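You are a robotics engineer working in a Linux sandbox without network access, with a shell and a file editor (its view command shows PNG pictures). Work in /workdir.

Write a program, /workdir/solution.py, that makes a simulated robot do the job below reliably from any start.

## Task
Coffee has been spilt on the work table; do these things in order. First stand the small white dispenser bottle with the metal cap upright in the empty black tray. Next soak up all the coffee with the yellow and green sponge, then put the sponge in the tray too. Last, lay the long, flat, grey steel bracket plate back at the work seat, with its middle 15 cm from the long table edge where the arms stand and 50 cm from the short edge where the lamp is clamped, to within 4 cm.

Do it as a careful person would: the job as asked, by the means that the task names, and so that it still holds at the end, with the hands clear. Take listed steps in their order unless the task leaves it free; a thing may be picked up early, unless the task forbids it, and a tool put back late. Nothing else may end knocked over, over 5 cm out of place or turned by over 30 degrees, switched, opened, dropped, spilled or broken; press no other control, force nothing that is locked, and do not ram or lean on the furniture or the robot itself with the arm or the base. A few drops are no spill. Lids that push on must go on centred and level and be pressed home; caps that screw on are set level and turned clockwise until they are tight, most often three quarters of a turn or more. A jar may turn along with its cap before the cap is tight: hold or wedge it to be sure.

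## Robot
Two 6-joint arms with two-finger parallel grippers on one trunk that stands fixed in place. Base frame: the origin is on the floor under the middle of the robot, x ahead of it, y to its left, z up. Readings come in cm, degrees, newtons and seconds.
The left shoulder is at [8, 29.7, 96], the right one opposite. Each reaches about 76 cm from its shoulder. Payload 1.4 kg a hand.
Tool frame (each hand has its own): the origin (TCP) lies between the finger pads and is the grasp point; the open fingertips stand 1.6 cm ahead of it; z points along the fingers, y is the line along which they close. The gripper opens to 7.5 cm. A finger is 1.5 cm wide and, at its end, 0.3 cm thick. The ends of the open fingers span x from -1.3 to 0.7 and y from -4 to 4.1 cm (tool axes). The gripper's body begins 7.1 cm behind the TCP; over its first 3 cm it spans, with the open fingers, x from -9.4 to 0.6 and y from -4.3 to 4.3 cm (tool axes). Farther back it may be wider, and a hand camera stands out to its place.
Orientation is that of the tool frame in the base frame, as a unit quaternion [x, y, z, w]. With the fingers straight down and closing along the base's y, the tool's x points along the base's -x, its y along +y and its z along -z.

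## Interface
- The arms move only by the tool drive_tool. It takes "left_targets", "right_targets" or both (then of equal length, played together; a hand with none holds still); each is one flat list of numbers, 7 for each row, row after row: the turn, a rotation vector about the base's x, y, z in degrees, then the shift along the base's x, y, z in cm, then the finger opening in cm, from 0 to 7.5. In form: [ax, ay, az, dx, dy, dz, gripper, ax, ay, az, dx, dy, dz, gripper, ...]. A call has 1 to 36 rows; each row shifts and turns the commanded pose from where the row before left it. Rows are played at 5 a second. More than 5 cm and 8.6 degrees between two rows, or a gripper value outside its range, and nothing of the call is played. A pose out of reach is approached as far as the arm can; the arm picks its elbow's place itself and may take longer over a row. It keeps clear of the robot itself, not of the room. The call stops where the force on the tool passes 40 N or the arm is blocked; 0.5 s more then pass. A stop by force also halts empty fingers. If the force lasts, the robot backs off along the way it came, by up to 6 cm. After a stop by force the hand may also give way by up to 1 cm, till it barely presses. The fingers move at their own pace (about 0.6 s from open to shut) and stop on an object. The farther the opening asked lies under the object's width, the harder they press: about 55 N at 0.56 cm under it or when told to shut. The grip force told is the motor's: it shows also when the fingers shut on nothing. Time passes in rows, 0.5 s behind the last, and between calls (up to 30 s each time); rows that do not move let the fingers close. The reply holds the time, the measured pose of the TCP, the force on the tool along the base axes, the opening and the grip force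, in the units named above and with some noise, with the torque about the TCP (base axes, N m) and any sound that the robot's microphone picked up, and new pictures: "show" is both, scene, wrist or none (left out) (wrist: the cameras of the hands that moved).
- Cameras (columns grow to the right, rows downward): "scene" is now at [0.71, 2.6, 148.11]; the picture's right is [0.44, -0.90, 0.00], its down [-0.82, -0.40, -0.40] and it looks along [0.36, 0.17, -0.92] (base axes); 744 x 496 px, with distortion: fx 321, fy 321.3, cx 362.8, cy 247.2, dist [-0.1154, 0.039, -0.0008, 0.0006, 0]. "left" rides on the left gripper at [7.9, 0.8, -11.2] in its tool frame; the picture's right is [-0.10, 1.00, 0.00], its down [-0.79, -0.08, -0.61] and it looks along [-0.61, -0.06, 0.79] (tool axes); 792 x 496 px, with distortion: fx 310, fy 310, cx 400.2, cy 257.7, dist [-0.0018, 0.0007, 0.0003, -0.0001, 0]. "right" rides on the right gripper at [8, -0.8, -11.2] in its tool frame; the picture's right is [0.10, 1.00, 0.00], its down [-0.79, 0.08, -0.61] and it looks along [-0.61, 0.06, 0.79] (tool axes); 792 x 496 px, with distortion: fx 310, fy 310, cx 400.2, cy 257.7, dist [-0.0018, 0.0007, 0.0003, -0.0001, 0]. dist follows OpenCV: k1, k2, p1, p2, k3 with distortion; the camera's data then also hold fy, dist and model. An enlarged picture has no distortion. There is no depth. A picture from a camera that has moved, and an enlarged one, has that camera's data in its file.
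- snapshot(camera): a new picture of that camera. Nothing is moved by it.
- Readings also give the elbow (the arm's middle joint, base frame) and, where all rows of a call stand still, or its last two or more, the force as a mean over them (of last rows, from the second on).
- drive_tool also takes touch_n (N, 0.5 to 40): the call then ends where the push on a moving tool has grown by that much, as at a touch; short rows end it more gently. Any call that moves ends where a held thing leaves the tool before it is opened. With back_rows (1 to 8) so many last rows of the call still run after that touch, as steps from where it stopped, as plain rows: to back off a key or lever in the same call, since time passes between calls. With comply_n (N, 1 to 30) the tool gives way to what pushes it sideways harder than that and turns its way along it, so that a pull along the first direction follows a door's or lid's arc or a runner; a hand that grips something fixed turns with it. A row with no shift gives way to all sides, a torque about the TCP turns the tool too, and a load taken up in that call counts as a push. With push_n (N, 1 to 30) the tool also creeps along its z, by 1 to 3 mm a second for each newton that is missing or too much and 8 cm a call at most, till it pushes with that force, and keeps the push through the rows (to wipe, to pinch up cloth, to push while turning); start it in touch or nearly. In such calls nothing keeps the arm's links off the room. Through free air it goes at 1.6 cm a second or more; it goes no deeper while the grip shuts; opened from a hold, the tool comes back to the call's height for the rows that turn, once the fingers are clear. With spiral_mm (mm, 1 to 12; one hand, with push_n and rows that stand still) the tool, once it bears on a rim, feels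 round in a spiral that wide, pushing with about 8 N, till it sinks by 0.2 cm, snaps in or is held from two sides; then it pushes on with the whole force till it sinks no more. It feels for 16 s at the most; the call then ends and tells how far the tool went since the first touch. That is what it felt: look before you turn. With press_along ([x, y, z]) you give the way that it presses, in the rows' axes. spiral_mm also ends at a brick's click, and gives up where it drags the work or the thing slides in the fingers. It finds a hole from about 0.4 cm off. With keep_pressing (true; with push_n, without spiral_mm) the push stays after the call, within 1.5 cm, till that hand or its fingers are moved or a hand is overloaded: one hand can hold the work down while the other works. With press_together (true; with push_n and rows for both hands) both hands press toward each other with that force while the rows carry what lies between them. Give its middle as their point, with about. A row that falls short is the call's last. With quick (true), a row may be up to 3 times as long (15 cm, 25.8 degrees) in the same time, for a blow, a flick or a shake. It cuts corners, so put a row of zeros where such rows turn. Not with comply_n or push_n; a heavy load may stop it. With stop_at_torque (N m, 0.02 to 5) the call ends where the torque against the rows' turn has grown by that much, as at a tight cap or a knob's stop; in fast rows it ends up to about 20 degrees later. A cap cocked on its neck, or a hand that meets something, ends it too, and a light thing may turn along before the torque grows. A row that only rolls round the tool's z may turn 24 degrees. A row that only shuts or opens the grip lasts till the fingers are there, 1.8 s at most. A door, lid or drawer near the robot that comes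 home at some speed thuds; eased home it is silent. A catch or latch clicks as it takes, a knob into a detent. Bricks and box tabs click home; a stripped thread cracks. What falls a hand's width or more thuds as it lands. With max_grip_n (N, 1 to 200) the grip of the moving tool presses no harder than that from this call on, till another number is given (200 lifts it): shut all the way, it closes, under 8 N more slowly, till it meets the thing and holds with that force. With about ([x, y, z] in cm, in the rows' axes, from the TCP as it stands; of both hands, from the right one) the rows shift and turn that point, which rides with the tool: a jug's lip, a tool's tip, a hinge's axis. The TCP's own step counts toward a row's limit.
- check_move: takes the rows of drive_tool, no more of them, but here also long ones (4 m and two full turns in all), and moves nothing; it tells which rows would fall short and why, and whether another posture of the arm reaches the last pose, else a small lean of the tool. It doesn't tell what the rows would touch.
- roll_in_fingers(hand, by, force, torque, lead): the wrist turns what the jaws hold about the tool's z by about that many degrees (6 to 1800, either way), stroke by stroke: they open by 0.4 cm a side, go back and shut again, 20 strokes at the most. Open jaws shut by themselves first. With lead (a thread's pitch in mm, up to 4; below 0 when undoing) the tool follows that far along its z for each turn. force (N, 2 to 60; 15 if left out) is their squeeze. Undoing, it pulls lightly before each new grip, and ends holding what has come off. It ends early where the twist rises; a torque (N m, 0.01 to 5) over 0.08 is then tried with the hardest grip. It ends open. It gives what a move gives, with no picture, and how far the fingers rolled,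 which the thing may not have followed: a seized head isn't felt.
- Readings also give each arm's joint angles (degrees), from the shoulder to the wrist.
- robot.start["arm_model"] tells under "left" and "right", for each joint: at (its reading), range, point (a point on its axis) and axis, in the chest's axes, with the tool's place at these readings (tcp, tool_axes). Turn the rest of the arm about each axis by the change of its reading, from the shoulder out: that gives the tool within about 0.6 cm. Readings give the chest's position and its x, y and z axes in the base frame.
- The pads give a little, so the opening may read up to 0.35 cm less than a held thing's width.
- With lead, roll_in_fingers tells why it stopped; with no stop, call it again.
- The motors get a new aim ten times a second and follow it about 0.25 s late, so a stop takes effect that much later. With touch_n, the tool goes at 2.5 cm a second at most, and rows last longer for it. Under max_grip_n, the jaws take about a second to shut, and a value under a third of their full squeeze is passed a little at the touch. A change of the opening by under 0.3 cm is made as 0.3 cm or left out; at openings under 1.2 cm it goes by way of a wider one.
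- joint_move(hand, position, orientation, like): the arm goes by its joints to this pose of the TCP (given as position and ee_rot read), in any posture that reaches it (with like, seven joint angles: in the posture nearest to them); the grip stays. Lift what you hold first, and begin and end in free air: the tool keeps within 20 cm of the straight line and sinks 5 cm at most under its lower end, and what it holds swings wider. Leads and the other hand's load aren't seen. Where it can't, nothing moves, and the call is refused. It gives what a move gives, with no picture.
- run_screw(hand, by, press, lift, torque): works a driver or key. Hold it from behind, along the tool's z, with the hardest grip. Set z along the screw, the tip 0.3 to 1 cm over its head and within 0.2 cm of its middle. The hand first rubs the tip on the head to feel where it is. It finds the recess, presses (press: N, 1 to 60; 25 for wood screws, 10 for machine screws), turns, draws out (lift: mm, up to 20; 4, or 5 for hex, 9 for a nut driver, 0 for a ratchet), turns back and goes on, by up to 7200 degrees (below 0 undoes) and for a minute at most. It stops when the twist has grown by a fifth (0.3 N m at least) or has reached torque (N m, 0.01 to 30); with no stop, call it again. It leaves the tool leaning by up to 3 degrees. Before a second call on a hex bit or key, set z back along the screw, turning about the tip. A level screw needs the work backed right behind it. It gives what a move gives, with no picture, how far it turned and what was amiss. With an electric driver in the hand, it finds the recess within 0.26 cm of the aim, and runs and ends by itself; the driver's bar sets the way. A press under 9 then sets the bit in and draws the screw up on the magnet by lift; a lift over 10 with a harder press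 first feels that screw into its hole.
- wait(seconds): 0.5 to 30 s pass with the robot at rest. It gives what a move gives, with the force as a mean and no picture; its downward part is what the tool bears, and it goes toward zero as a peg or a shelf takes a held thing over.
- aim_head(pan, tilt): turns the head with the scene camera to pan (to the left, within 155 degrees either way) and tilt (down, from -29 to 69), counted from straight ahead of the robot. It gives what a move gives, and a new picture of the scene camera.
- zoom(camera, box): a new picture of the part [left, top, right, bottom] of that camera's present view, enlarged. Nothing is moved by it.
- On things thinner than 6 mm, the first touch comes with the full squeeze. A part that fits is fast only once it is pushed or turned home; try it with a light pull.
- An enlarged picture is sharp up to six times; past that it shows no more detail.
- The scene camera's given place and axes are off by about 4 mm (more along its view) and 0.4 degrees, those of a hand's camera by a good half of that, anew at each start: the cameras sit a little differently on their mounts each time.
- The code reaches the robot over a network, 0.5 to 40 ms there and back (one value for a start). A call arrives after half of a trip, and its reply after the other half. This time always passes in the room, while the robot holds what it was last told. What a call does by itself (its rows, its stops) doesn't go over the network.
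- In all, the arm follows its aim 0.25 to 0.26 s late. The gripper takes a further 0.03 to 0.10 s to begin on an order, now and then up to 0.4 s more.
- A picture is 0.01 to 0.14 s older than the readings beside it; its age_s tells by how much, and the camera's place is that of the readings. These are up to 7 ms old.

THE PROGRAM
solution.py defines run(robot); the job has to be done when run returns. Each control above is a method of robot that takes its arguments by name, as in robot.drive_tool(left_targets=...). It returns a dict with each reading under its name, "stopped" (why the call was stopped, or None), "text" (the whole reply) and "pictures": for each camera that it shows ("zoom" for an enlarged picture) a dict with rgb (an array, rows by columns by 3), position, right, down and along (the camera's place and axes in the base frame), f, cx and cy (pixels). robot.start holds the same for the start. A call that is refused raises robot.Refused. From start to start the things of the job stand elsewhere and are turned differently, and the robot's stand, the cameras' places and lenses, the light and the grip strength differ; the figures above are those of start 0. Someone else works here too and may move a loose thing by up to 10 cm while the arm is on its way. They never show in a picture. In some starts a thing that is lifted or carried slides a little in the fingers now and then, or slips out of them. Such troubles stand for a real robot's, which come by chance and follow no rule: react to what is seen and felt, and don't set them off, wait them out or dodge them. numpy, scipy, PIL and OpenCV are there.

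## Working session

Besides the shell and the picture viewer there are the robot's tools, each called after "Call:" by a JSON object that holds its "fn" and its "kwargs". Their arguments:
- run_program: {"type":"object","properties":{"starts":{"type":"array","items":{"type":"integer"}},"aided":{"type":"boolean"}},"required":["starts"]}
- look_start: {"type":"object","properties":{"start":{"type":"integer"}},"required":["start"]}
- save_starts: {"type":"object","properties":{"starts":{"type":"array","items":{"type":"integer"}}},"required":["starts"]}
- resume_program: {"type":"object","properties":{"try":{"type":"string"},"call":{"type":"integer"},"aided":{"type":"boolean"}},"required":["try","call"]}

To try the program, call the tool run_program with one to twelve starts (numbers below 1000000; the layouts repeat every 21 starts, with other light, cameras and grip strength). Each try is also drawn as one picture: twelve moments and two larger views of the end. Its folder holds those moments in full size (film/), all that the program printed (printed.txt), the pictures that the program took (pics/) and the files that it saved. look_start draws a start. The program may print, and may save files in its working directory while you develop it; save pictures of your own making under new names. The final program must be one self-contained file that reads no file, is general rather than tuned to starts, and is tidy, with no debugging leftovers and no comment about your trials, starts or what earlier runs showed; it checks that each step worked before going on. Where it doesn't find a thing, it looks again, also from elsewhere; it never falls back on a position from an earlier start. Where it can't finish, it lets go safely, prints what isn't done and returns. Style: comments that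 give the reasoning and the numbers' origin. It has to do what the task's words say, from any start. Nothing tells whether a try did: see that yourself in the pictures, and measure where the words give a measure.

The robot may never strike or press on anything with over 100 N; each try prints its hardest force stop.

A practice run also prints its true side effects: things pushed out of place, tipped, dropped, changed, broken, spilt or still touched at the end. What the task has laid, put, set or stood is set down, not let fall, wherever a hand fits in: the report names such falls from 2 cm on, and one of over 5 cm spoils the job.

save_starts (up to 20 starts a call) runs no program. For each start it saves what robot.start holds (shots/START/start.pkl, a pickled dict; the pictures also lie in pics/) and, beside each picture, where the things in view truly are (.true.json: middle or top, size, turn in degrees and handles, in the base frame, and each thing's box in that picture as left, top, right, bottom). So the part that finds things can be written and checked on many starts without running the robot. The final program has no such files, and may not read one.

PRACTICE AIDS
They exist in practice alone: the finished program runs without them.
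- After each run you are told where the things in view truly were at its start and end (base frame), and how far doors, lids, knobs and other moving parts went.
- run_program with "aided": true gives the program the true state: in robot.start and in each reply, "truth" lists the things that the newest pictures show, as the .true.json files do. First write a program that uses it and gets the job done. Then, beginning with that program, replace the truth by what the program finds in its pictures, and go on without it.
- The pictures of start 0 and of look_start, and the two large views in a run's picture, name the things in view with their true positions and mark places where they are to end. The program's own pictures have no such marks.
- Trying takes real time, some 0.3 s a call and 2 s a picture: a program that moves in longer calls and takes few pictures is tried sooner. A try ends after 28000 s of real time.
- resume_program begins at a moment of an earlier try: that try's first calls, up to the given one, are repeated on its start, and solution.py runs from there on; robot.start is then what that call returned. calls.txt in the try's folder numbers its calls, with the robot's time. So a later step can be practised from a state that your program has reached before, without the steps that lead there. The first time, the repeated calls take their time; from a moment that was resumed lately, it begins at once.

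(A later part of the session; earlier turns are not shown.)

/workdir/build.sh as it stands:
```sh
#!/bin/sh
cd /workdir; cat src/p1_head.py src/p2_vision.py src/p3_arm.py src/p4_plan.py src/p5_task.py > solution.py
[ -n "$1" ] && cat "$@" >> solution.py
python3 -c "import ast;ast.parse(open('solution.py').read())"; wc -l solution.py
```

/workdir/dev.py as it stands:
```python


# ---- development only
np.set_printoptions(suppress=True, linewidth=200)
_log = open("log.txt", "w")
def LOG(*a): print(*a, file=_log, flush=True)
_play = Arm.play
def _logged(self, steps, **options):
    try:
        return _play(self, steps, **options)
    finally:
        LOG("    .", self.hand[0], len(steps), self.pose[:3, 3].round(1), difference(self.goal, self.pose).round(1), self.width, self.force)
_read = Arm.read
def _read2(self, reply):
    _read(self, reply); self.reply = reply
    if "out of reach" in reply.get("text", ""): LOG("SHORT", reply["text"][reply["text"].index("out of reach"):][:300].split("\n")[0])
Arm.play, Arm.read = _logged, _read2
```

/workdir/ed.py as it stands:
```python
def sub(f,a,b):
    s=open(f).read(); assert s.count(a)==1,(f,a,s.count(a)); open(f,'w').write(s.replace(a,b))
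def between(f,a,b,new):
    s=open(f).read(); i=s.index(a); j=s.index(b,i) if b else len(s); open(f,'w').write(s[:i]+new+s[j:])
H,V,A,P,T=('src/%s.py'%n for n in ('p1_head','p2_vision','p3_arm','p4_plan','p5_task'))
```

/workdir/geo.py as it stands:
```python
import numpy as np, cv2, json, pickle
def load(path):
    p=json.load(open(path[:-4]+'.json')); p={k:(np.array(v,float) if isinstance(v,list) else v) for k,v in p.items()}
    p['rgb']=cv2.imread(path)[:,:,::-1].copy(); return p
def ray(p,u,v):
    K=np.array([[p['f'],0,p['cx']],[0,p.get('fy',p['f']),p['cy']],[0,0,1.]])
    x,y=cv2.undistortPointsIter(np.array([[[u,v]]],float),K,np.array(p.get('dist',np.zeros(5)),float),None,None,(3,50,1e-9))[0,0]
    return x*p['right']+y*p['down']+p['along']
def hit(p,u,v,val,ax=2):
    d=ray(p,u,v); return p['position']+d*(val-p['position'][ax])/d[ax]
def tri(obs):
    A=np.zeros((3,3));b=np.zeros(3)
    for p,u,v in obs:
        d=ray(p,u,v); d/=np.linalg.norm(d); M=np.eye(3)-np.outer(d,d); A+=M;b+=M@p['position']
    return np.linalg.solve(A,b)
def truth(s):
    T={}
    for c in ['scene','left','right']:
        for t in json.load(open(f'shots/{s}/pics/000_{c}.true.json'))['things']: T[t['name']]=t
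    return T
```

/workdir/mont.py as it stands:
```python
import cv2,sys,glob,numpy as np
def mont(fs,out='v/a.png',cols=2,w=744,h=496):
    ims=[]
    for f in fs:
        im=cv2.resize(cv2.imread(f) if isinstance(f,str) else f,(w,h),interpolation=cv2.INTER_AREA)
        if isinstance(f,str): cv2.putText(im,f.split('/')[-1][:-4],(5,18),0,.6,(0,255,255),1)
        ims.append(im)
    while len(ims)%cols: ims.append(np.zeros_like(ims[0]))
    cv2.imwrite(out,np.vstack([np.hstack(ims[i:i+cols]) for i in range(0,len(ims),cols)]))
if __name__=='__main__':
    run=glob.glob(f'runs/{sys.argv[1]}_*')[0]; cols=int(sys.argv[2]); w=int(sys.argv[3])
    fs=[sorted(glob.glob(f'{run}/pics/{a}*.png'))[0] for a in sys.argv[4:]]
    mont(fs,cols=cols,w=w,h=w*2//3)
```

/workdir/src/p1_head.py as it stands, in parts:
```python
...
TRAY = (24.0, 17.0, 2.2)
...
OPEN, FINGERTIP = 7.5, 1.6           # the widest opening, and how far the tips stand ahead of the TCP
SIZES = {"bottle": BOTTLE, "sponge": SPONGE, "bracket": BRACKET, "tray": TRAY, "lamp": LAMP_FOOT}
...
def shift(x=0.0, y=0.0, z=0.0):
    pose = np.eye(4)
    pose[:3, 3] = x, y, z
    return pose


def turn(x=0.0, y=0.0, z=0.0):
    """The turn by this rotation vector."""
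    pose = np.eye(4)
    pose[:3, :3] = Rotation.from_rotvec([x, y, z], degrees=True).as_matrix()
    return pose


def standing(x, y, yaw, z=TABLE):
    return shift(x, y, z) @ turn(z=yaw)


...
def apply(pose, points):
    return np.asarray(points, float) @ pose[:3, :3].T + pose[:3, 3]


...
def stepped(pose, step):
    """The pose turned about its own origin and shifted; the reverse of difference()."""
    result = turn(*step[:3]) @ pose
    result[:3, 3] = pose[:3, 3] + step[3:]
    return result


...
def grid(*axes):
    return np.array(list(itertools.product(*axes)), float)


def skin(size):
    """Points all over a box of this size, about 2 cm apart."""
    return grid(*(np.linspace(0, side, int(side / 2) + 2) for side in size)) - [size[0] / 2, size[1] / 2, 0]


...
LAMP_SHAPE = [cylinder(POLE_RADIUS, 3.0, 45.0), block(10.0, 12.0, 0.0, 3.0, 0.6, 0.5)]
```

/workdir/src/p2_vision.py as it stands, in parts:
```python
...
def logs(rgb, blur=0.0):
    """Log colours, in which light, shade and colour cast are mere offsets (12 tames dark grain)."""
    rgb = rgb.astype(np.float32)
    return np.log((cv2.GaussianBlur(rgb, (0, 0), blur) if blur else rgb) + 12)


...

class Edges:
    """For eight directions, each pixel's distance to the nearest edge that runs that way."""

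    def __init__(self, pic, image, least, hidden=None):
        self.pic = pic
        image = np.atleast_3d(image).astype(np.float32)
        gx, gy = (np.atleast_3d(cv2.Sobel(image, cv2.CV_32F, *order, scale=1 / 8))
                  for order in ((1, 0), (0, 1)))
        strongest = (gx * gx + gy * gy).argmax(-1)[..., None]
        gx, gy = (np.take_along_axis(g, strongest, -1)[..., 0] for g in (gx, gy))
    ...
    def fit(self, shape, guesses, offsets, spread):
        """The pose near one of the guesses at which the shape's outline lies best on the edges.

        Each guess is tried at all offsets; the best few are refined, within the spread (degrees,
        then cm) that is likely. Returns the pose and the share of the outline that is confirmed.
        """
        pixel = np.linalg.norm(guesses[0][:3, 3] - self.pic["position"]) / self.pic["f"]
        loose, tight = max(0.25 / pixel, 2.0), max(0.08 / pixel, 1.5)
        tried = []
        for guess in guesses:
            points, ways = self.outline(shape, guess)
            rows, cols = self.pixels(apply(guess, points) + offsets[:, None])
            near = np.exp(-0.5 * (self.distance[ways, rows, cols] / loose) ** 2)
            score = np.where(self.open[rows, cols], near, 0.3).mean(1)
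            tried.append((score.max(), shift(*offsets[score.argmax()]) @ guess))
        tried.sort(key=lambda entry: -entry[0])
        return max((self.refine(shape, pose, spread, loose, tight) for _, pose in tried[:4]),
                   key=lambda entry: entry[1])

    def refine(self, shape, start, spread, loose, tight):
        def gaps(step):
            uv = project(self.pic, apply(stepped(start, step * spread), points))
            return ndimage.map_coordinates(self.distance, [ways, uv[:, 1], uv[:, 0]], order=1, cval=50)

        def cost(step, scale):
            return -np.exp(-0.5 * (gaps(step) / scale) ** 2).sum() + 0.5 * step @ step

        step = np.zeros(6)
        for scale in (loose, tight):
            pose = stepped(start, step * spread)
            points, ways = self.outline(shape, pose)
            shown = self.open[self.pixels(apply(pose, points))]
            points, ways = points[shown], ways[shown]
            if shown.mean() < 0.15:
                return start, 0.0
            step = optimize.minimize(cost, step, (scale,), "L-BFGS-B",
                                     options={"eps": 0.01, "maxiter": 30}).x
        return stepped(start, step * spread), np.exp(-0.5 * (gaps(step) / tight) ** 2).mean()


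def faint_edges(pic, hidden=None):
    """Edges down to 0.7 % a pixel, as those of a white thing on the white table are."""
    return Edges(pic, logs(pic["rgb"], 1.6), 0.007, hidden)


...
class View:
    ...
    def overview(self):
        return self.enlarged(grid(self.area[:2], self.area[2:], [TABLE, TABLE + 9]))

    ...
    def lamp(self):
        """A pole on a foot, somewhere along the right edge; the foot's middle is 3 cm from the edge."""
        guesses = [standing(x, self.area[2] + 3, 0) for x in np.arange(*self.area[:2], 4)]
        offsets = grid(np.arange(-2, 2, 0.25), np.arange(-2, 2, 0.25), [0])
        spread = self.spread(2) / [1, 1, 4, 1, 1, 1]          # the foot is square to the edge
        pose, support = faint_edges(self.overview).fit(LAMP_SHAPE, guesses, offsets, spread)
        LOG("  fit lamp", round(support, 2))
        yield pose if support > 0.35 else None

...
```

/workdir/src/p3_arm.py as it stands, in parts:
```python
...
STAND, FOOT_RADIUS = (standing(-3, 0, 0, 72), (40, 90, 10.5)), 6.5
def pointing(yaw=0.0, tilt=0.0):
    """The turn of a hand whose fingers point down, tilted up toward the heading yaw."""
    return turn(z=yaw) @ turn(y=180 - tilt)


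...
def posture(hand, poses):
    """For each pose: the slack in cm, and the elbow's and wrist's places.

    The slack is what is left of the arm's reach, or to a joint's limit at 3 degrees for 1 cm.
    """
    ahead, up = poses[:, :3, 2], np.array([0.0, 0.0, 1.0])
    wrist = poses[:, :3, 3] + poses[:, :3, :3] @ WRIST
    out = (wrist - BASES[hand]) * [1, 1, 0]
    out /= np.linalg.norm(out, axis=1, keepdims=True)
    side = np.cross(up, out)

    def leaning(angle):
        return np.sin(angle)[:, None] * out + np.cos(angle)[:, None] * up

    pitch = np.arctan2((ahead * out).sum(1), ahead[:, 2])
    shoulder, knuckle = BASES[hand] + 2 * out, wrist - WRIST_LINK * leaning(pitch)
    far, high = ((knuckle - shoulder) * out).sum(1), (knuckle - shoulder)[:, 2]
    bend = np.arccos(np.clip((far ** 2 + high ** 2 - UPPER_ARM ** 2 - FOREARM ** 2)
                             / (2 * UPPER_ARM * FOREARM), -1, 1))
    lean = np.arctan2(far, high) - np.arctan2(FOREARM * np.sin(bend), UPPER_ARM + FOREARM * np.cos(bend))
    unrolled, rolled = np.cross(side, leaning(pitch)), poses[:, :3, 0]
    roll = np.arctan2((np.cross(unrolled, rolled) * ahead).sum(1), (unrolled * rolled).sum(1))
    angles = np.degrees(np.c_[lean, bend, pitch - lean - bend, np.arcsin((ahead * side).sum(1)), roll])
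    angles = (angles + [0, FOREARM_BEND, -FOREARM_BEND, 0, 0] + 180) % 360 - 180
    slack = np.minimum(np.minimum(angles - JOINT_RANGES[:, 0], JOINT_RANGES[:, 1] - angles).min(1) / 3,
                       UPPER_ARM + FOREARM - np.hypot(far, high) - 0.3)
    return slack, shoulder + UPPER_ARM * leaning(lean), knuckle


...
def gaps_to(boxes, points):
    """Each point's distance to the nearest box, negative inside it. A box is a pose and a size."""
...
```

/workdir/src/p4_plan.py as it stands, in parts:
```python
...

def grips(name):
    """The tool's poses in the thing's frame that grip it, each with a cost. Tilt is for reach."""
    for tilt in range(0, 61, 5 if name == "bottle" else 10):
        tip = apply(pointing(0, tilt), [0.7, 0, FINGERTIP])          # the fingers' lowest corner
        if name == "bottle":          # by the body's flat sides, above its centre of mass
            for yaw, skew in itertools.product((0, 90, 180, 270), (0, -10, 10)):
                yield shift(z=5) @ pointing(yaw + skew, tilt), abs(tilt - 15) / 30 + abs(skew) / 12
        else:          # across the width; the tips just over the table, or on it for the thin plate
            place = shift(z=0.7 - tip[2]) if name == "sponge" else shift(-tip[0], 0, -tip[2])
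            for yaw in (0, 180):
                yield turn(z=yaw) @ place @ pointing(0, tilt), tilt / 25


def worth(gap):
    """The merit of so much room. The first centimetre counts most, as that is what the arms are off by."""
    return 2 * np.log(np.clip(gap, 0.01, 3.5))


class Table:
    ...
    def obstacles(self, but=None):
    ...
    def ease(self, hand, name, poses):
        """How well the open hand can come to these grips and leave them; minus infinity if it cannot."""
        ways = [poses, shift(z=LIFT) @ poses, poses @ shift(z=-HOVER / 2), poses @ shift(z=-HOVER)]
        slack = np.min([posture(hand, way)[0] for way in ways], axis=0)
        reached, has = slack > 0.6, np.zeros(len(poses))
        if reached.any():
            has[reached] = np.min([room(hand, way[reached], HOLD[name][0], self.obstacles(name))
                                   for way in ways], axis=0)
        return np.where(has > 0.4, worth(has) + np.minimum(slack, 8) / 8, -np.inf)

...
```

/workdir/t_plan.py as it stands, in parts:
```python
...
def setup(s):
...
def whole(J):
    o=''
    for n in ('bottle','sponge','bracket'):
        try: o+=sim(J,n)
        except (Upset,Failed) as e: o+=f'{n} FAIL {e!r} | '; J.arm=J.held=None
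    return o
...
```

```bash
cd /workdir && python3 - <<'E'
from ed import *
sub(A,'np.hypot(far, high) - 0.3)','np.hypot(far, high))')
sub(P,'reached, has = slack > 0.6, np.zeros','reached, has = slack > 0.4, np.zeros')
between(P,'def grips(name)','def worth','''def grips(name):
    """The tool's poses in the thing's frame that grip it, each with a cost.

    Tilt is for reach; it ends where the hand's camera would meet the table.
    """
    if name == "bottle":          # by the body's flat sides, above its centre of mass
        for tilt, yaw, skew in itertools.product(range(0, 61, 5), (0, 90, 180, 270), (0, -10, 10)):
            yield shift(z=max(5, tilt / 10)) @ pointing(yaw + skew, tilt), abs(tilt - 15) / 30 + abs(skew) / 12
    else:          # across the width; the tips just over the table, or on it for the thin plate
        for tilt, yaw in itertools.product((0, 10, 20, 30, 35, 40, 45), (0, 180)):
            tip = apply(pointing(0, tilt), [0.7, 0, FINGERTIP])          # the fingers' lowest corner
            place = shift(z=0.7 - tip[2]) if name == "sponge" else shift(-tip[0], 0, -tip[2])
            yield turn(z=yaw) @ place @ pointing(0, tilt), tilt / 25


''')
sub(V,'''        return max((self.refine(shape, pose, spread, loose, tight) for _, pose in tried[:4]),
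                   key=lambda entry: entry[1])
''','''        fits = [self.refine(shape, pose, spread, loose, tight) for _, pose in tried[:4]]
        return max(fits, key=lambda fit: fit[2] * (fit[1] - UNSEEN))[:2]
''')
sub(V,'near, 0.3).mean(1)','near, UNSEEN).mean(1)')
sub(V,'''class Edges:
''','''UNSEEN = 0.3          # what a hidden point of an outline counts: as much as chance would give it


class Edges:
''')
sub(V,'''    def refine(self, shape, start, spread, loose, tight):
''','''    def refine(self, shape, start, spread, loose, tight):
        """Returns the pose, the confirmed share of the outline in view, and the share in view."""
''')
sub(V,'return start, 0.0\n','return start, 0.0, 1.0\n')
sub(V,'''        return stepped(start, step * spread), np.exp(-0.5 * (gaps(step) / tight) ** 2).mean()
''','''        return stepped(start, step * spread), np.exp(-0.5 * (gaps(step) / tight) ** 2).mean(), shown.mean()
''')
sub(V,'''for x in np.arange(*self.area[:2], 4)]
''','''for x in np.arange(self.area[0] + 10, self.area[1], 4)]
''')
sub(V,'pose, support = faint_edges(self.overview).fit(LAMP_SHAPE, guesses, offsets, spread)','''edges = Edges(self.overview, logs(self.overview["rgb"], 1.0), 0.012)
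        pose, support = edges.fit(LAMP_SHAPE, guesses, offsets, spread)''')
sub(V,'support > 0.35 else','support > 0.45 else')
E
./build.sh; python3 - <<'E'
from t_sight import *
import glob
from geo import truth
for d in sorted(glob.glob('runs/008_*')+glob.glob('runs/016_*')):
    s=int(d.split('start')[1]); T=truth(s%21); z=load(sorted(glob.glob(d+'/pics/*_zoom.png'))[0]); g=T['stained table front']['top']; r=g[1]-47
    x0=T['lamp switch']['centre'][0]+2.4; E=S.Edges(z,S.logs(z['rgb'],1),.012)
    xs=np.arange(g[0]-11+8,78,4)
    R=[E.fit(S.LAMP_SHAPE,[S.standing(x,r+3,0) for x in sel],S.grid(np.arange(-2,2,.25),np.arange(-2,2,.25),[0]),np.array([.3,.3,1,.5,.5,.2])) for sel in (xs,xs[abs(xs-x0)>=6])]
    print(s,(R[0][0][:2,3]-[x0,r+3]).round(1),[round(float(q),2) for _,q in R],end='; ')
E
timeout 550 python3 t_plan.py
```

```text
1384 solution.py
0 [-0.   0.3] [0.65, 0.23]; 10 [ 0.5 -0. ] [0.64, 0.25]; 11 [1.  0.3] [0.69, 0.23]; 12 [ 0.6 -0.4] [0.7, 0.25]; 13 [ 0.5 -0.6] [0.75, 0.24]; 2 [0.5 0.7] [0.68, 0.25]; 3 [-0.4  0.8] [0.62, 0.35]; 5 [0.2 1.1] [0.71, 0.46]; 6 [0.4 0.8] [0.7, 0.28]; 7 [0.3 1.2] [0.59, 0.38]; 8 [0.2 0.4] [0.75, 0.23]; 9 [0.3 1.2] [0.72, 0.27]; 48 [ 1.  -0.3] [0.71, 0.26]; 52 [-0.5 -0.3] [0.61, 0.23]; 53 [0.9 0.6] [0.67, 0.21]; 54 [ 0.2 -0.4] [0.68, 0.25]; 56 [-0.3  0.7] [0.67, 0.29]; 62 [-0.2  0.5] [0.75, 0.24]; 0 bot l50 2.8/2.1/2.4 111 5s|W24,1.00 spo l20 7.2/2.5/2.5 1111 9s|bra l30 4.3/4.3/4.2 131 2s|
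1 bot l45 3.5/3.2/2.4 111 4s|W22,1.00 spo l30 3.2/3.0/2.4 1311 9s|bra l10 3.0/3.7/3.9 111 0s|
2 bot r40 1.4/3.4/2.4 313 3s|W24,1.00 spo l30 3.3/3.0/2.5 1111 11s|bra r20 3.1/3.5/8.5 333 2s|
3 bot r30 1.9/2.2/2.4 333 5s|W21,1.00 spo l20 7.2/2.5/2.5 1111 9s|bra l10 2.7/3.8/6.2 111 0s|
4 bot r35 4.0/3.7/2.4 313 4s|W18,0.97 spo l20 6.5/1.6/2.9 1311 8s|bra l20 5.2/1.7/3.5 111 0s|
5 bot r35 2.6/3.9/2.4 313 4s|W21,1.00 spo l30 5.0/1.6/2.9 1111 9s|bra r0 3.0/2.9/6.2 333 1s|
6 bot r40 3.7/2.3/2.4 313 4s|W27,1.00 spo l35 3.8/3.8/4.1 1111 6s|spo r35 3.8/3.0/1.8 333 2s|bra r0 6.8/3.9/9.8 313 1s|
7 bot r25 2.4/2.2/2.4 333 3s|W19,0.93 spo l35 3.8/2.9/2.4 1111 7s|bra r0 3.8/5.1/7.7 313 1s|
8 bot r40 5.3/2.3/2.4 313 4s|W18,1.00 spo l0 7.1/2.5/2.0 1331 9s|bra l20 4.8/2.2/3.5 111 0s|
9 bot l45 3.6/2.6/2.4 111 4s|W19,1.00 spo l30 5.0/3.0/2.4 1111 7s|bra l0 5.3/3.8/5.8 111 0s|
10 bot r35 1.5/3.3/2.4 313 3s|W22,1.00 spo l20 4.7/1.6/2.9 1311 8s|bra l30 4.3/4.3/3.6 131 1s|
11 bot r45 3.8/3.3/1.8 313 3s|W18,1.00 spo l45 1.2/1.3/2.9 1331 4s|bra r30 4.3/4.3/3.5 333 2s|
12 bot r55 1.8/2.5/2.4 313 3s|W27,1.00 spo l35 3.8/3.0/1.8 1111 8s|bra l0 2.1/7.6/7.0 111 0s|
13 bot l40 3.8/4.0/2.4 111 3s|W20,0.99 spo l30 2.9/3.0/2.4 1311 7s|bra l0 3.7/2.9/3.6 111 0s|
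14 bot r50 2.8/2.1/1.8 313 2s|W27,1.00 spo l35 3.8/1.5/2.9 1111 7s|bra r0 4.9/1.9/14.2 313 1s|
15 bot l35 4.2/3.9/2.4 111 4s|W18,0.90 spo l0 8.3/1.5/2.9 1311 8s|bra l30 3.7/2.7/2.5 111 0s|
16 bot r35 4.1/2.3/2.4 313 4s|W21,1.00 spo l20 3.6/1.8/2.4 1111 7s|bra r0 4.4/2.9/9.5 313 1s|
17 bot l45 3.5/3.3/2.4 111 3s|W21,1.00 spo l0 8.3/1.5/2.9 1111 7s|bra l0 5.0/3.4/5.9 111 0s|
18 bot l35 4.2/3.9/2.4 111 5s|W20,0.85 spo l10 8.2/1.6/2.9 1311 10s|bra l0 3.0/2.2/2.9 111 0s|
19 bot r55 1.7/2.5/2.4 313 2s|W27,1.00 spo l35 3.8/3.1/1.5 1111 8s|bra l30 4.3/4.3/6.1 111 0s|
20 bot r50 2.8/2.4/2.4 313 3s|W18,1.00 spo l35 3.8/0.9/0.8 1131 8s|bra r35 2.9/3.1/4.3 313 1s|
```

```bash
cd /workdir && python3 - <<'E'
from ed import *
sub(V,'support > 0.45 else','support > 0.5 else')
E
./build.sh dev.py
cat > t_disp.py <<'E'
from t_plan import *
rng=np.random.default_rng(int(sys.argv[1]))
for s in range(21):
    for name in sys.argv[2:]:
        J=setup(s); B=J.table
        for _ in range(100):
            a=rng.uniform(0,2*np.pi); r=rng.uniform(6,10); p=shift(r*np.cos(a),r*np.sin(a))@B.things[name]; pts=apply(p,skin(SIZES[name]))
            if gaps_to([STAND,*B.obstacles(name),(B.things['tray'],TRAY)],pts).min()>1 and pts[:,0].min()>B.near and pts[:,1].min()>B.right and spatial.KDTree(B.spill).query(pts)[0].min()>1: break
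        B.things[name]=p
        print(s,name,p[:2,3].round(0),whole(J),flush=True)
E
nohup python3 t_disp.py 1 bottle bottle bottle sponge bracket > disp1.txt 2>&1 &
```

```text
1401 solution.py
```

Call:
{"fn": "run_program", "kwargs": {"starts": [104,111,116,108,110,117,112,123]}}

```text
start 104: the program ran to its end; ended at 417 s after 383 calls; force stops 1, the hardest at 40 N; side effects: none; picture: runs/017_start104/film.png
truly, at the start (base frame, cm): alcohol dispenser middle [66.3, -8.3, 79.6], turned -18.0 degrees; parts tray top [61.1, 13.9, 75.4], turned 1.0 degrees; sponge middle [39.7, 33.5, 76.6]; steel bracket middle [35.3, -12.6, 75.1], turned 128.0 degrees; stained table front top [35.0, 17.0, 75.0], turned -90.0 degrees; lamp switch middle [52.5, -23.6, 78.2], turned to 12.0 degrees (shut -12.0, open 12.0); pliers middle [39.9, 47.8, 75.8], turned -178.0 degrees; black parts tray middle [61.1, 13.9, 76.1], turned 1.0 degrees; keyboard flat lead middle [41.7, 59.6, 77.7], turned to -0.1 degrees (shut -25.0, open 150.0)
truly, at the end (base frame, cm): alcohol dispenser middle [67.9, 14.5, 80.0], turned -9.0 degrees; parts tray top [61.1, 13.9, 75.4], turned 1.0 degrees; sponge middle [57.5, 14.5, 77.0]; steel bracket middle [38.6, 20.4, 75.1], turned 128.0 degrees; stained table front top [35.0, 17.0, 75.0], turned -90.0 degrees; keyboard flat lead middle [41.7, 59.6, 77.7], turned to -0.1 degrees (shut -25.0, open 150.0); keyboard flat lead end middle [47.0, 61.4, 78.3], turned to -0.0 degrees (shut -25.0, open 150.0); big flat screwdriver middle [41.3, 76.0, 77.0], turned 65.0 degrees; pliers middle [39.9, 47.8, 75.8], turned -178.0 degrees; laptop top case middle [42.1, 74.0, 75.6], turned -90.0 degrees; new laptop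 keyboard middle [45.2, 74.3, 75.6], turned -90.0 degrees; silicone repair mat middle [50.7, 73.3, 75.4], turned -90.0 degrees; steel pry tool middle [55.4, 70.6, 75.4], turned -92.0 degrees; tweezers arm middle [62.1, 65.4, 76.1], turned to -0.0 degrees (shut 0.0, open 3.0); black plastic strip middle [57.2, 76.8, 75.7], turned -106.0 degrees; steel tweezers middle [62.0, 64.9, 75.6], turned -94.0 degrees
truly, parts that move: lamp switch turns from -12 (shut) to 12 (open) degrees: 12 at the start, 12 to 12 on the way, 12 at the end; keyboard flat lead turns from -25 (shut) to 150 (open) degrees: -0.1 at the start, -0.1 to -0.1 on the way, -0.1 at the end; keyboard flat lead end turns from -25 (shut) to 150 (open) degrees: -0 at the start, -0 to -0 on the way, -0 at the end; tweezers arm turns from 0 (shut) to 3 (open) degrees: -0 at the start, -0 to -0 on the way, -0 at the end; kitchen scale tare button slides from 0 (shut) to 2 (open) mm: -0 at the start, -0 to -0 on the way, -0 at the end
Beginning the step again: stopped in row 1 (right hand): the force on the tool passed its limit at 40 N (the readings are from after the stop); the commanded pose is now the measured one
Beginning the step again: stopped in row 4 (right hand): the held thing left the tool; the commanded pose is now the measured one
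The job is done.

start 111: the program ran to its end; ended at 355 s after 324 calls; force stops 0; side effects: none; picture: runs/017_start111/film.png
truly, at the start (base frame, cm): alcohol dispenser middle [40.4, -23.2, 79.6], turned -179.0 degrees; parts tray top [58.2, -8.3, 75.4], turned 88.0 degrees; sponge middle [60.4, 19.9, 76.6]; steel bracket middle [36.6, -11.4, 75.1], turned -145.0 degrees; stained table front top [30.0, 7.0, 75.0], turned -90.0 degrees; lamp switch middle [47.5, -33.6, 78.2], turned to 12.0 degrees (shut -12.0, open 12.0); black parts tray middle [58.2, -8.3, 76.1], turned 88.0 degrees; pliers middle [34.9, 37.8, 75.8], turned -178.0 degrees; mobile phone middle [72.0, -28.2, 75.4], turned 0.0 degrees; torch middle [72.0, -3.2, 77.2], turned -90.0 degrees; keyboard flat lead middle [36.7, 49.6, 77.7], turned to -0.1 degrees (shut -25.0, open 150.0); insulating tape middle [70.0, 8.8, 75.9], turned -90.0 degrees; keyboard flat lead end middle [42.0, 51.4, 78.3], turned to -0.0 degrees (shut -25.0, open 150.0)
truly, at the end (base frame, cm): alcohol dispenser middle [56.6, -13.5, 80.0], turned 177.0 degrees; parts tray top [58.1, -8.3, 75.4], turned 88.0 degrees; sponge middle [59.4, -4.1, 77.0]; steel bracket middle [34.3, 10.5, 75.1], turned -144.0 degrees; stained table front top [30.0, 7.0, 75.0], turned -90.0 degrees; big flat screwdriver middle [36.3, 66.0, 77.0], turned 65.0 degrees; laptop top case middle [37.1, 64.0, 75.6], turned -90.0 degrees; new laptop keyboard middle [40.2, 64.3, 75.6], turned -90.0 degrees; keyboard flat lead end middle [42.0, 51.4, 78.3], turned to -0.0 degrees (shut -25.0, open 150.0); keyboard flat lead middle [36.7, 49.6, 77.7], turned to -0.1 degrees (shut -25.0, open 150.0); silicone repair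 mat middle [45.7, 63.3, 75.4], turned -90.0 degrees; steel pry tool middle [50.4, 60.6, 75.4], turned -92.0 degrees; black plastic strip middle [52.2, 66.8, 75.7], turned -106.0 degrees; pliers middle [34.9, 37.8, 75.8], turned -178.0 degrees; tweezers arm middle [57.0, 55.4, 76.1], turned to -0.0 degrees (shut 0.0, open 3.0); steel tweezers middle [57.0, 54.9, 75.6], turned -94.0 degrees
truly, parts that move: lamp switch turns from -12 (shut) to 12 (open) degrees: 12 at the start, 12 to 12 on the way, 12 at the end; keyboard flat lead turns from -25 (shut) to 150 (open) degrees: -0.1 at the start, -0.1 to -0.1 on the way, -0.1 at the end; keyboard flat lead end turns from -25 (shut) to 150 (open) degrees: -0 at the start, -0 to -0 on the way, -0 at the end; tweezers arm turns from 0 (shut) to 3 (open) degrees: -0 at the start, -0 to -0 on the way, -0 at the end
The job is done.

start 116: the program ran to its end; ended at 539 s after 512 calls; force stops 0; side effects: none; picture: runs/017_start116/film.png
truly, at the start (base frame, cm): alcohol dispenser middle [62.9, -16.0, 79.6], turned -73.0 degrees; parts tray top [57.8, 12.1, 75.4], turned 76.0 degrees; sponge middle [62.0, 34.2, 76.6]; steel bracket middle [47.6, -7.9, 75.1], turned -74.0 degrees; stained table front top [35.0, 12.0, 75.0], turned -90.0 degrees; lamp switch middle [52.5, -28.6, 78.2], turned to 12.0 degrees (shut -12.0, open 12.0); black parts tray middle [57.8, 12.1, 76.1], turned 76.0 degrees; pliers middle [39.9, 42.8, 75.8], turned -178.0 degrees
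truly, at the end (base frame, cm): alcohol dispenser middle [54.0, 5.8, 80.0], turned -20.0 degrees; parts tray top [57.8, 12.1, 75.4], turned 76.0 degrees; sponge middle [58.5, 14.2, 77.0]; steel bracket middle [38.5, 15.4, 75.1], turned -59.0 degrees; stained table front top [35.0, 12.0, 75.0], turned -90.0 degrees; keyboard flat lead middle [41.7, 54.6, 77.7], turned to -0.1 degrees (shut -25.0, open 150.0); big flat screwdriver middle [41.3, 71.0, 77.0], turned 65.0 degrees; keyboard flat lead end middle [47.0, 56.4, 78.3], turned to -0.0 degrees (shut -25.0, open 150.0); laptop top case middle [42.1, 69.0, 75.6], turned -90.0 degrees; new laptop keyboard middle [45.2, 69.3, 75.6], turned -90.0 degrees; pliers middle [39.9, 42.8, 75.8], turned -178.0 degrees; silicone repair mat middle [50.7, 68.3, 75.4], turned -90.0 degrees; steel pry tool middle [55.4, 65.6, 75.4], turned -92.0 degrees; black plastic strip middle [57.2, 71.8, 75.7], turned -106.0 degrees; tweezers arm middle [62.0, 60.4, 76.1], turned to -0.0 degrees (shut 0.0, open 3.0); steel tweezers middle [62.0, 59.9, 75.6], turned -94.0 degrees
truly, parts that move: lamp switch turns from -12 (shut) to 12 (open) degrees: 12 at the start, 12 to 12 on the way, 12 at the end; keyboard flat lead end turns from -25 (shut) to 150 (open) degrees: -0 at the start, -0 to -0 on the way, -0 at the end; keyboard flat lead turns from -25 (shut) to 150 (open) degrees: -0.1 at the start, -0.1 to -0.1 on the way, -0.1 at the end; tweezers arm turns from 0 (shut) to 3 (open) degrees: -0 at the start, -0 to -0 on the way, -0 at the end
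Beginning the step again: the bottle is no longer where it was
The job is done.

start 108: the program ran to its end; ended at 1389 s after 1382 calls; force stops 0; side effects: none; picture: runs/017_start108/film.png
truly, at the start (base frame, cm): alcohol dispenser middle [36.6, -26.4, 79.6], turned -77.0 degrees; parts tray top [50.0, 2.2, 75.4], turned -90.0 degrees; sponge middle [44.0, 28.2, 76.6]; steel bracket middle [29.9, -7.2, 75.1], turned 62.0 degrees; stained table front top [25.0, 17.0, 75.0], turned -90.0 degrees; lamp switch middle [42.5, -23.6, 78.2], turned to 12.0 degrees (shut -12.0, open 12.0); black parts tray middle [50.0, 2.2, 76.1], turned -90.0 degrees; pliers middle [29.9, 47.8, 75.8], turned -178.0 degrees; insulating tape middle [65.0, 15.2, 75.9], turned -90.0 degrees
truly, at the end (base frame, cm): alcohol dispenser middle [48.1, -4.3, 80.0], turned -94.0 degrees; parts tray top [50.0, 2.2, 75.4], turned -90.0 degrees; sponge middle [50.3, 4.9, 77.0]; steel bracket middle [29.7, 19.3, 75.1], turned 48.0 degrees; stained table front top [25.0, 17.0, 75.0], turned -90.0 degrees; keyboard flat lead end middle [37.0, 61.4, 78.3], turned to -0.0 degrees (shut -25.0, open 150.0); keyboard flat lead middle [31.7, 59.6, 77.7], turned to -0.1 degrees (shut -25.0, open 150.0); big flat screwdriver middle [31.3, 76.0, 77.0], turned 65.0 degrees; pliers middle [29.9, 47.8, 75.8], turned -178.0 degrees; laptop top case middle [32.1, 74.0, 75.6], turned -90.0 degrees; new laptop keyboard middle [35.2, 74.3, 75.6], turned -90.0 degrees; steel pry tool middle [45.4, 70.6, 75.4], turned -92.0 degrees; silicone repair mat middle [40.7, 73.3, 75.4], turned -90.0 degrees; tweezers arm middle [52.1, 65.4, 76.1], turned to -0.0 degrees (shut 0.0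, open 3.0); steel tweezers middle [52.0, 64.9, 75.6], turned -94.0 degrees; plastic chip middle [49.5, 71.6, 75.3], turned -82.0 degrees
truly, parts that move: lamp switch turns from -12 (shut) to 12 (open) degrees: 12 at the start, 12 to 12 on the way, 12 at the end; tweezers arm turns from 0 (shut) to 3 (open) degrees: -0 at the start, -0 to -0 on the way, -0 at the end; keyboard flat lead end turns from -25 (shut) to 150 (open) degrees: -0 at the start, -0 to -0 on the way, -0 at the end; keyboard flat lead turns from -25 (shut) to 150 (open) degrees: -0.1 at the start, -0.1 to -0.1 on the way, -0.1 at the end; kitchen scale tare button slides from 0 (shut) to 2 (open) mm: -0 at the start, -0 to -0 on the way, -0 at the end
Beginning the step again: some coffee is left
Beginning the step again: some coffee is left
The job is done.

start 110: the program ran to its end; ended at 525 s after 482 calls; force stops 0; side effects: none; picture: runs/017_start110/film.png
truly, at the start (base frame, cm): alcohol dispenser middle [54.7, -24.9, 79.6], turned -117.0 degrees; parts tray top [44.3, -3.4, 75.4], turned -159.0 degrees; sponge middle [54.0, 23.7, 76.6]; steel bracket middle [27.4, -22.0, 75.1], turned -89.0 degrees; stained table front top [25.0, 12.0, 75.0], turned -90.0 degrees; black parts tray middle [44.3, -3.4, 76.1], turned -159.0 degrees; lamp switch middle [42.5, -28.6, 78.2], turned to 12.0 degrees (shut -12.0, open 12.0); insulating tape middle [65.0, 12.2, 75.9], turned -90.0 degrees; pliers middle [29.9, 42.8, 75.8], turned -178.0 degrees; torch middle [67.0, 0.2, 77.2], turned -90.0 degrees
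truly, at the end (base frame, cm): alcohol dispenser middle [50.9, -2.0, 80.0], turned -71.0 degrees; parts tray top [44.3, -3.4, 75.4], turned -159.0 degrees; sponge middle [41.1, -5.0, 77.0]; steel bracket middle [27.3, -19.8, 75.1], turned -89.0 degrees; stained table front top [25.0, 12.0, 75.0], turned -90.0 degrees; keyboard flat lead end middle [37.0, 56.4, 78.3], turned to -0.0 degrees (shut -25.0, open 150.0); keyboard flat lead middle [31.7, 54.6, 77.7], turned to -0.1 degrees (shut -25.0, open 150.0); big flat screwdriver middle [31.3, 71.0, 77.0], turned 65.0 degrees; new laptop keyboard middle [35.2, 69.3, 75.6], turned -90.0 degrees; laptop top case middle [32.1, 69.0, 75.6], turned -90.0 degrees; steel pry tool middle [45.4, 65.6, 75.4], turned -92.0 degrees; silicone repair mat middle [40.7, 68.3, 75.4], turned -90.0 degrees; tweezers arm middle [52.0, 60.4, 76.1], turned to -0.0 degrees (shut 0.0, open 3.0); black plastic strip middle [47.2, 71.8, 75.7], turned -106.0 degrees; steel tweezers middle [52.0, 59.9, 75.6], turned -94.0 degrees; pliers middle [29.9, 42.8, 75.8], turned -178.0 degrees
truly, parts that move: lamp switch turns from -12 (shut) to 12 (open) degrees: 12 at the start, 12 to 12 on the way, 12 at the end; tweezers arm turns from 0 (shut) to 3 (open) degrees: -0 at the start, -0 to -0 on the way, -0 at the end; keyboard flat lead end turns from -25 (shut) to 150 (open) degrees: -0 at the start, -0 to -0 on the way, -0 at the end; keyboard flat lead turns from -25 (shut) to 150 (open) degrees: -0.1 at the start, -0.1 to -0.1 on the way, -0.1 at the end
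Beginning the step again: stopped in row 4 (right hand): the arm was blocked (forearm on something outside); the commanded pose is now the measured one
Beginning the step again: stopped in row 2 (right hand): the arm was blocked (forearm on something outside); the commanded pose is now the measured one
Beginning the step again: stopped in row 4 (right hand): the arm was blocked (forearm on something outside); the commanded pose is now the measured one
Beginning the step again: stopped in row 2 (right hand): the arm was blocked (forearm on something outside); the commanded pose is now the measured one
Beginning the step again: stopped in row 4 (right hand): the arm was blocked (forearm on something outside); the commanded pose is now the measured one
Beginning the step again: the bracket is not in the fingers
Beginning the step again: stopped in row 3 (right hand): the arm was blocked; the commanded pose is now the measured one
Beginning the step again: the bracket is not in the fingers
Stopped: it went wrong too often. Not done: laying the bracket at the work seat; checking that all has stayed in place.

start 117: the program ran to its end; ended at 392 s after 351 calls; force stops 0; side effects: none; picture: runs/017_start117/film.png
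truly, at the start (base frame, cm): alcohol dispenser middle [56.9, -20.5, 79.6], turned -22.0 degrees; parts tray top [56.9, 4.2, 75.4], turned 88.0 degrees; sponge middle [43.2, 32.1, 76.6]; steel bracket middle [26.0, -12.4, 75.1], turned -95.0 degrees; stained table front top [30.0, 12.0, 75.0], turned -90.0 degrees; lamp switch middle [47.5, -28.6, 78.2], turned to 12.0 degrees (shut -12.0, open 12.0); black parts tray middle [56.9, 4.2, 76.1], turned 88.0 degrees; pliers middle [34.9, 42.8, 75.8], turned -178.0 degrees
truly, at the end (base frame, cm): alcohol dispenser middle [54.7, -3.3, 80.0], turned 0.0 degrees; parts tray top [56.9, 4.2, 75.4], turned 88.0 degrees; sponge middle [58.1, 8.9, 77.0]; steel bracket middle [34.7, 15.2, 75.1], turned -94.0 degrees; stained table front top [30.0, 12.0, 75.0], turned -90.0 degrees; keyboard flat lead middle [36.7, 54.6, 77.7], turned to -0.1 degrees (shut -25.0, open 150.0); keyboard flat lead end middle [42.0, 56.4, 78.3], turned to -0.0 degrees (shut -25.0, open 150.0); big flat screwdriver middle [36.3, 71.0, 77.0], turned 65.0 degrees; laptop top case middle [37.1, 69.0, 75.6], turned -90.0 degrees; new laptop keyboard middle [40.2, 69.3, 75.6], turned -90.0 degrees; pliers middle [34.9, 42.8, 75.8], turned -178.0 degrees; silicone repair mat middle [45.7, 68.3, 75.4], turned -90.0 degrees; steel pry tool middle [50.4, 65.6, 75.4], turned -92.0 degrees; plastic chip middle [54.5, 66.6, 75.3], turned -82.0 degrees; black plastic strip middle [52.2, 71.8, 75.7], turned -106.0 degrees; tweezers arm middle [57.0, 60.4, 76.1], turned to -0.0 degrees (shut 0.0, open 3.0)
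truly, parts that move: lamp switch turns from -12 (shut) to 12 (open) degrees: 12 at the start, 12 to 12 on the way, 12 at the end; keyboard flat lead turns from -25 (shut) to 150 (open) degrees: -0.1 at the start, -0.1 to -0.1 on the way, -0.1 at the end; keyboard flat lead end turns from -25 (shut) to 150 (open) degrees: -0 at the start, -0 to -0 on the way, -0 at the end; tweezers arm turns from 0 (shut) to 3 (open) degrees: -0 at the start, -0 to -0 on the way, -0 at the end
Beginning the step again: the bottle is no longer where it was
The job is done.

start 112: the program ran to its end; ended at 342 s after 307 calls; force stops 0; side effects: none; picture: runs/017_start112/film.png
truly, at the start (base frame, cm): alcohol dispenser middle [46.9, -26.9, 79.6], turned 6.0 degrees; parts tray top [53.7, -4.5, 75.4], turned 97.0 degrees; sponge middle [38.8, 18.5, 76.6]; steel bracket middle [36.5, -6.0, 75.1], turned -148.0 degrees; stained table front top [25.0, 7.0, 75.0], turned -90.0 degrees; lamp switch middle [42.5, -33.5, 78.2], turned to 12.0 degrees (shut -12.0, open 12.0); black parts tray middle [53.7, -4.5, 76.1], turned 97.0 degrees; pliers middle [29.9, 37.8, 75.8], turned -178.0 degrees; keyboard flat lead middle [31.7, 49.7, 77.7], turned to -0.1 degrees (shut -25.0, open 150.0); keyboard flat lead end middle [37.0, 51.5, 78.3], turned to -0.0 degrees (shut -25.0, open 150.0); torch middle [71.2, 0.0, 77.2], turned -90.0 degrees
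truly, at the end (base frame, cm): alcohol dispenser middle [52.8, -12.1, 80.0], turned 103.0 degrees; parts tray top [53.7, -4.5, 75.4], turned 97.0 degrees; sponge middle [54.7, -0.5, 77.0]; steel bracket middle [30.4, 8.4, 75.1], turned -129.0 degrees; stained table front top [25.0, 7.0, 75.0], turned -90.0 degrees; keyboard flat lead end middle [37.0, 51.5, 78.3], turned to -0.0 degrees (shut -25.0, open 150.0); big flat screwdriver middle [31.3, 66.0, 77.0], turned 65.0 degrees; keyboard flat lead middle [31.7, 49.7, 77.7], turned to -0.1 degrees (shut -25.0, open 150.0); new laptop keyboard middle [35.2, 64.3, 75.6], turned -90.0 degrees; laptop top case middle [32.1, 64.0, 75.6], turned -90.0 degrees; silicone repair mat middle [40.7, 63.3, 75.4], turned -90.0 degrees; steel pry tool middle [45.4, 60.6, 75.4], turned -92.0 degrees; black plastic strip middle [47.2, 66.9, 75.7], turned -106.0 degrees; plastic chip middle [49.4, 61.6, 75.3], turned -82.0 degrees; tweezers arm middle [52.0, 55.4, 76.1], turned to -0.0 degrees (shut 0.0, open 3.0); steel tweezers middle [52.0, 54.9, 75.6], turned -94.0 degrees
truly, parts that move: lamp switch turns from -12 (shut) to 12 (open) degrees: 12 at the start, 12 to 12 on the way, 12 at the end; keyboard flat lead turns from -25 (shut) to 150 (open) degrees: -0.1 at the start, -0.1 to -0.1 on the way, -0.1 at the end; keyboard flat lead end turns from -25 (shut) to 150 (open) degrees: -0 at the start, -0 to -0 on the way, -0 at the end; tweezers arm turns from 0 (shut) to 3 (open) degrees: -0 at the start, -0 to -0 on the way, -0 at the end
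The job is done.

start 123: the program ran to its end; ended at 383 s after 342 calls; force stops 0; side effects: none; picture: runs/017_start123/film.png
truly, at the start (base frame, cm): alcohol dispenser middle [39.0, -1.0, 79.6], turned 175.0 degrees; parts tray top [51.7, 15.1, 75.4], turned -168.0 degrees; sponge middle [49.4, 36.7, 76.6]; steel bracket middle [25.4, 1.0, 75.1], turned -132.0 degrees; stained table front top [30.0, 17.0, 75.0], turned -90.0 degrees; lamp switch middle [47.5, -23.6, 78.2], turned to 12.0 degrees (shut -12.0, open 12.0); pliers middle [34.9, 47.8, 75.8], turned -178.0 degrees; black parts tray middle [51.7, 15.1, 76.1], turned -168.0 degrees; keyboard flat lead middle [36.7, 59.6, 77.7], turned to -0.1 degrees (shut -25.0, open 150.0); keyboard flat lead end middle [42.0, 61.4, 78.3], turned to -0.0 degrees (shut -25.0, open 150.0)
truly, at the end (base frame, cm): alcohol dispenser middle [58.6, 16.7, 80.0], turned -166.0 degrees; parts tray top [51.9, 15.5, 75.4], turned -169.0 degrees; sponge middle [48.5, 14.6, 77.0]; steel bracket middle [33.1, 20.7, 75.1], turned 160.0 degrees; stained table front top [30.0, 17.0, 75.0], turned -90.0 degrees; keyboard flat lead middle [36.7, 59.6, 77.7], turned to -0.1 degrees (shut -25.0, open 150.0); keyboard flat lead end middle [42.0, 61.4, 78.3], turned to -0.0 degrees (shut -25.0, open 150.0); big flat screwdriver middle [36.3, 76.0, 77.0], turned 65.0 degrees; pliers middle [34.9, 47.8, 75.8], turned -178.0 degrees; laptop top case middle [37.1, 74.0, 75.6], turned -90.0 degrees; new laptop keyboard middle [40.2, 74.3, 75.6], turned -90.0 degrees; steel pry tool middle [50.4, 70.6, 75.4], turned -92.0 degrees; silicone repair mat middle [45.7, 73.3, 75.4], turned -90.0 degrees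; tweezers arm middle [57.1, 65.4, 76.1], turned to -0.0 degrees (shut 0.0, open 3.0); steel tweezers middle [57.0, 64.9, 75.6], turned -94.0 degrees; black plastic strip middle [52.2, 76.8, 75.7], turned -106.0 degrees
truly, parts that move: lamp switch turns from -12 (shut) to 12 (open) degrees: 12 at the start, 12 to 12 on the way, 12 at the end; keyboard flat lead turns from -25 (shut) to 150 (open) degrees: -0.1 at the start, -0.1 to -0.1 on the way, -0.1 at the end; keyboard flat lead end turns from -25 (shut) to 150 (open) degrees: -0 at the start, -0 to -0 on the way, -0 at the end; tweezers arm turns from 0 (shut) to 3 (open) degrees: -0 at the start, -0 to -0 on the way, -0 at the end; kitchen scale tare button slides from 0 (shut) to 2 (open) mm: -0 at the start, -0 to -0 on the way, -0 at the end
Beginning the step again: the bottle is no longer where it was
The job is done.
```

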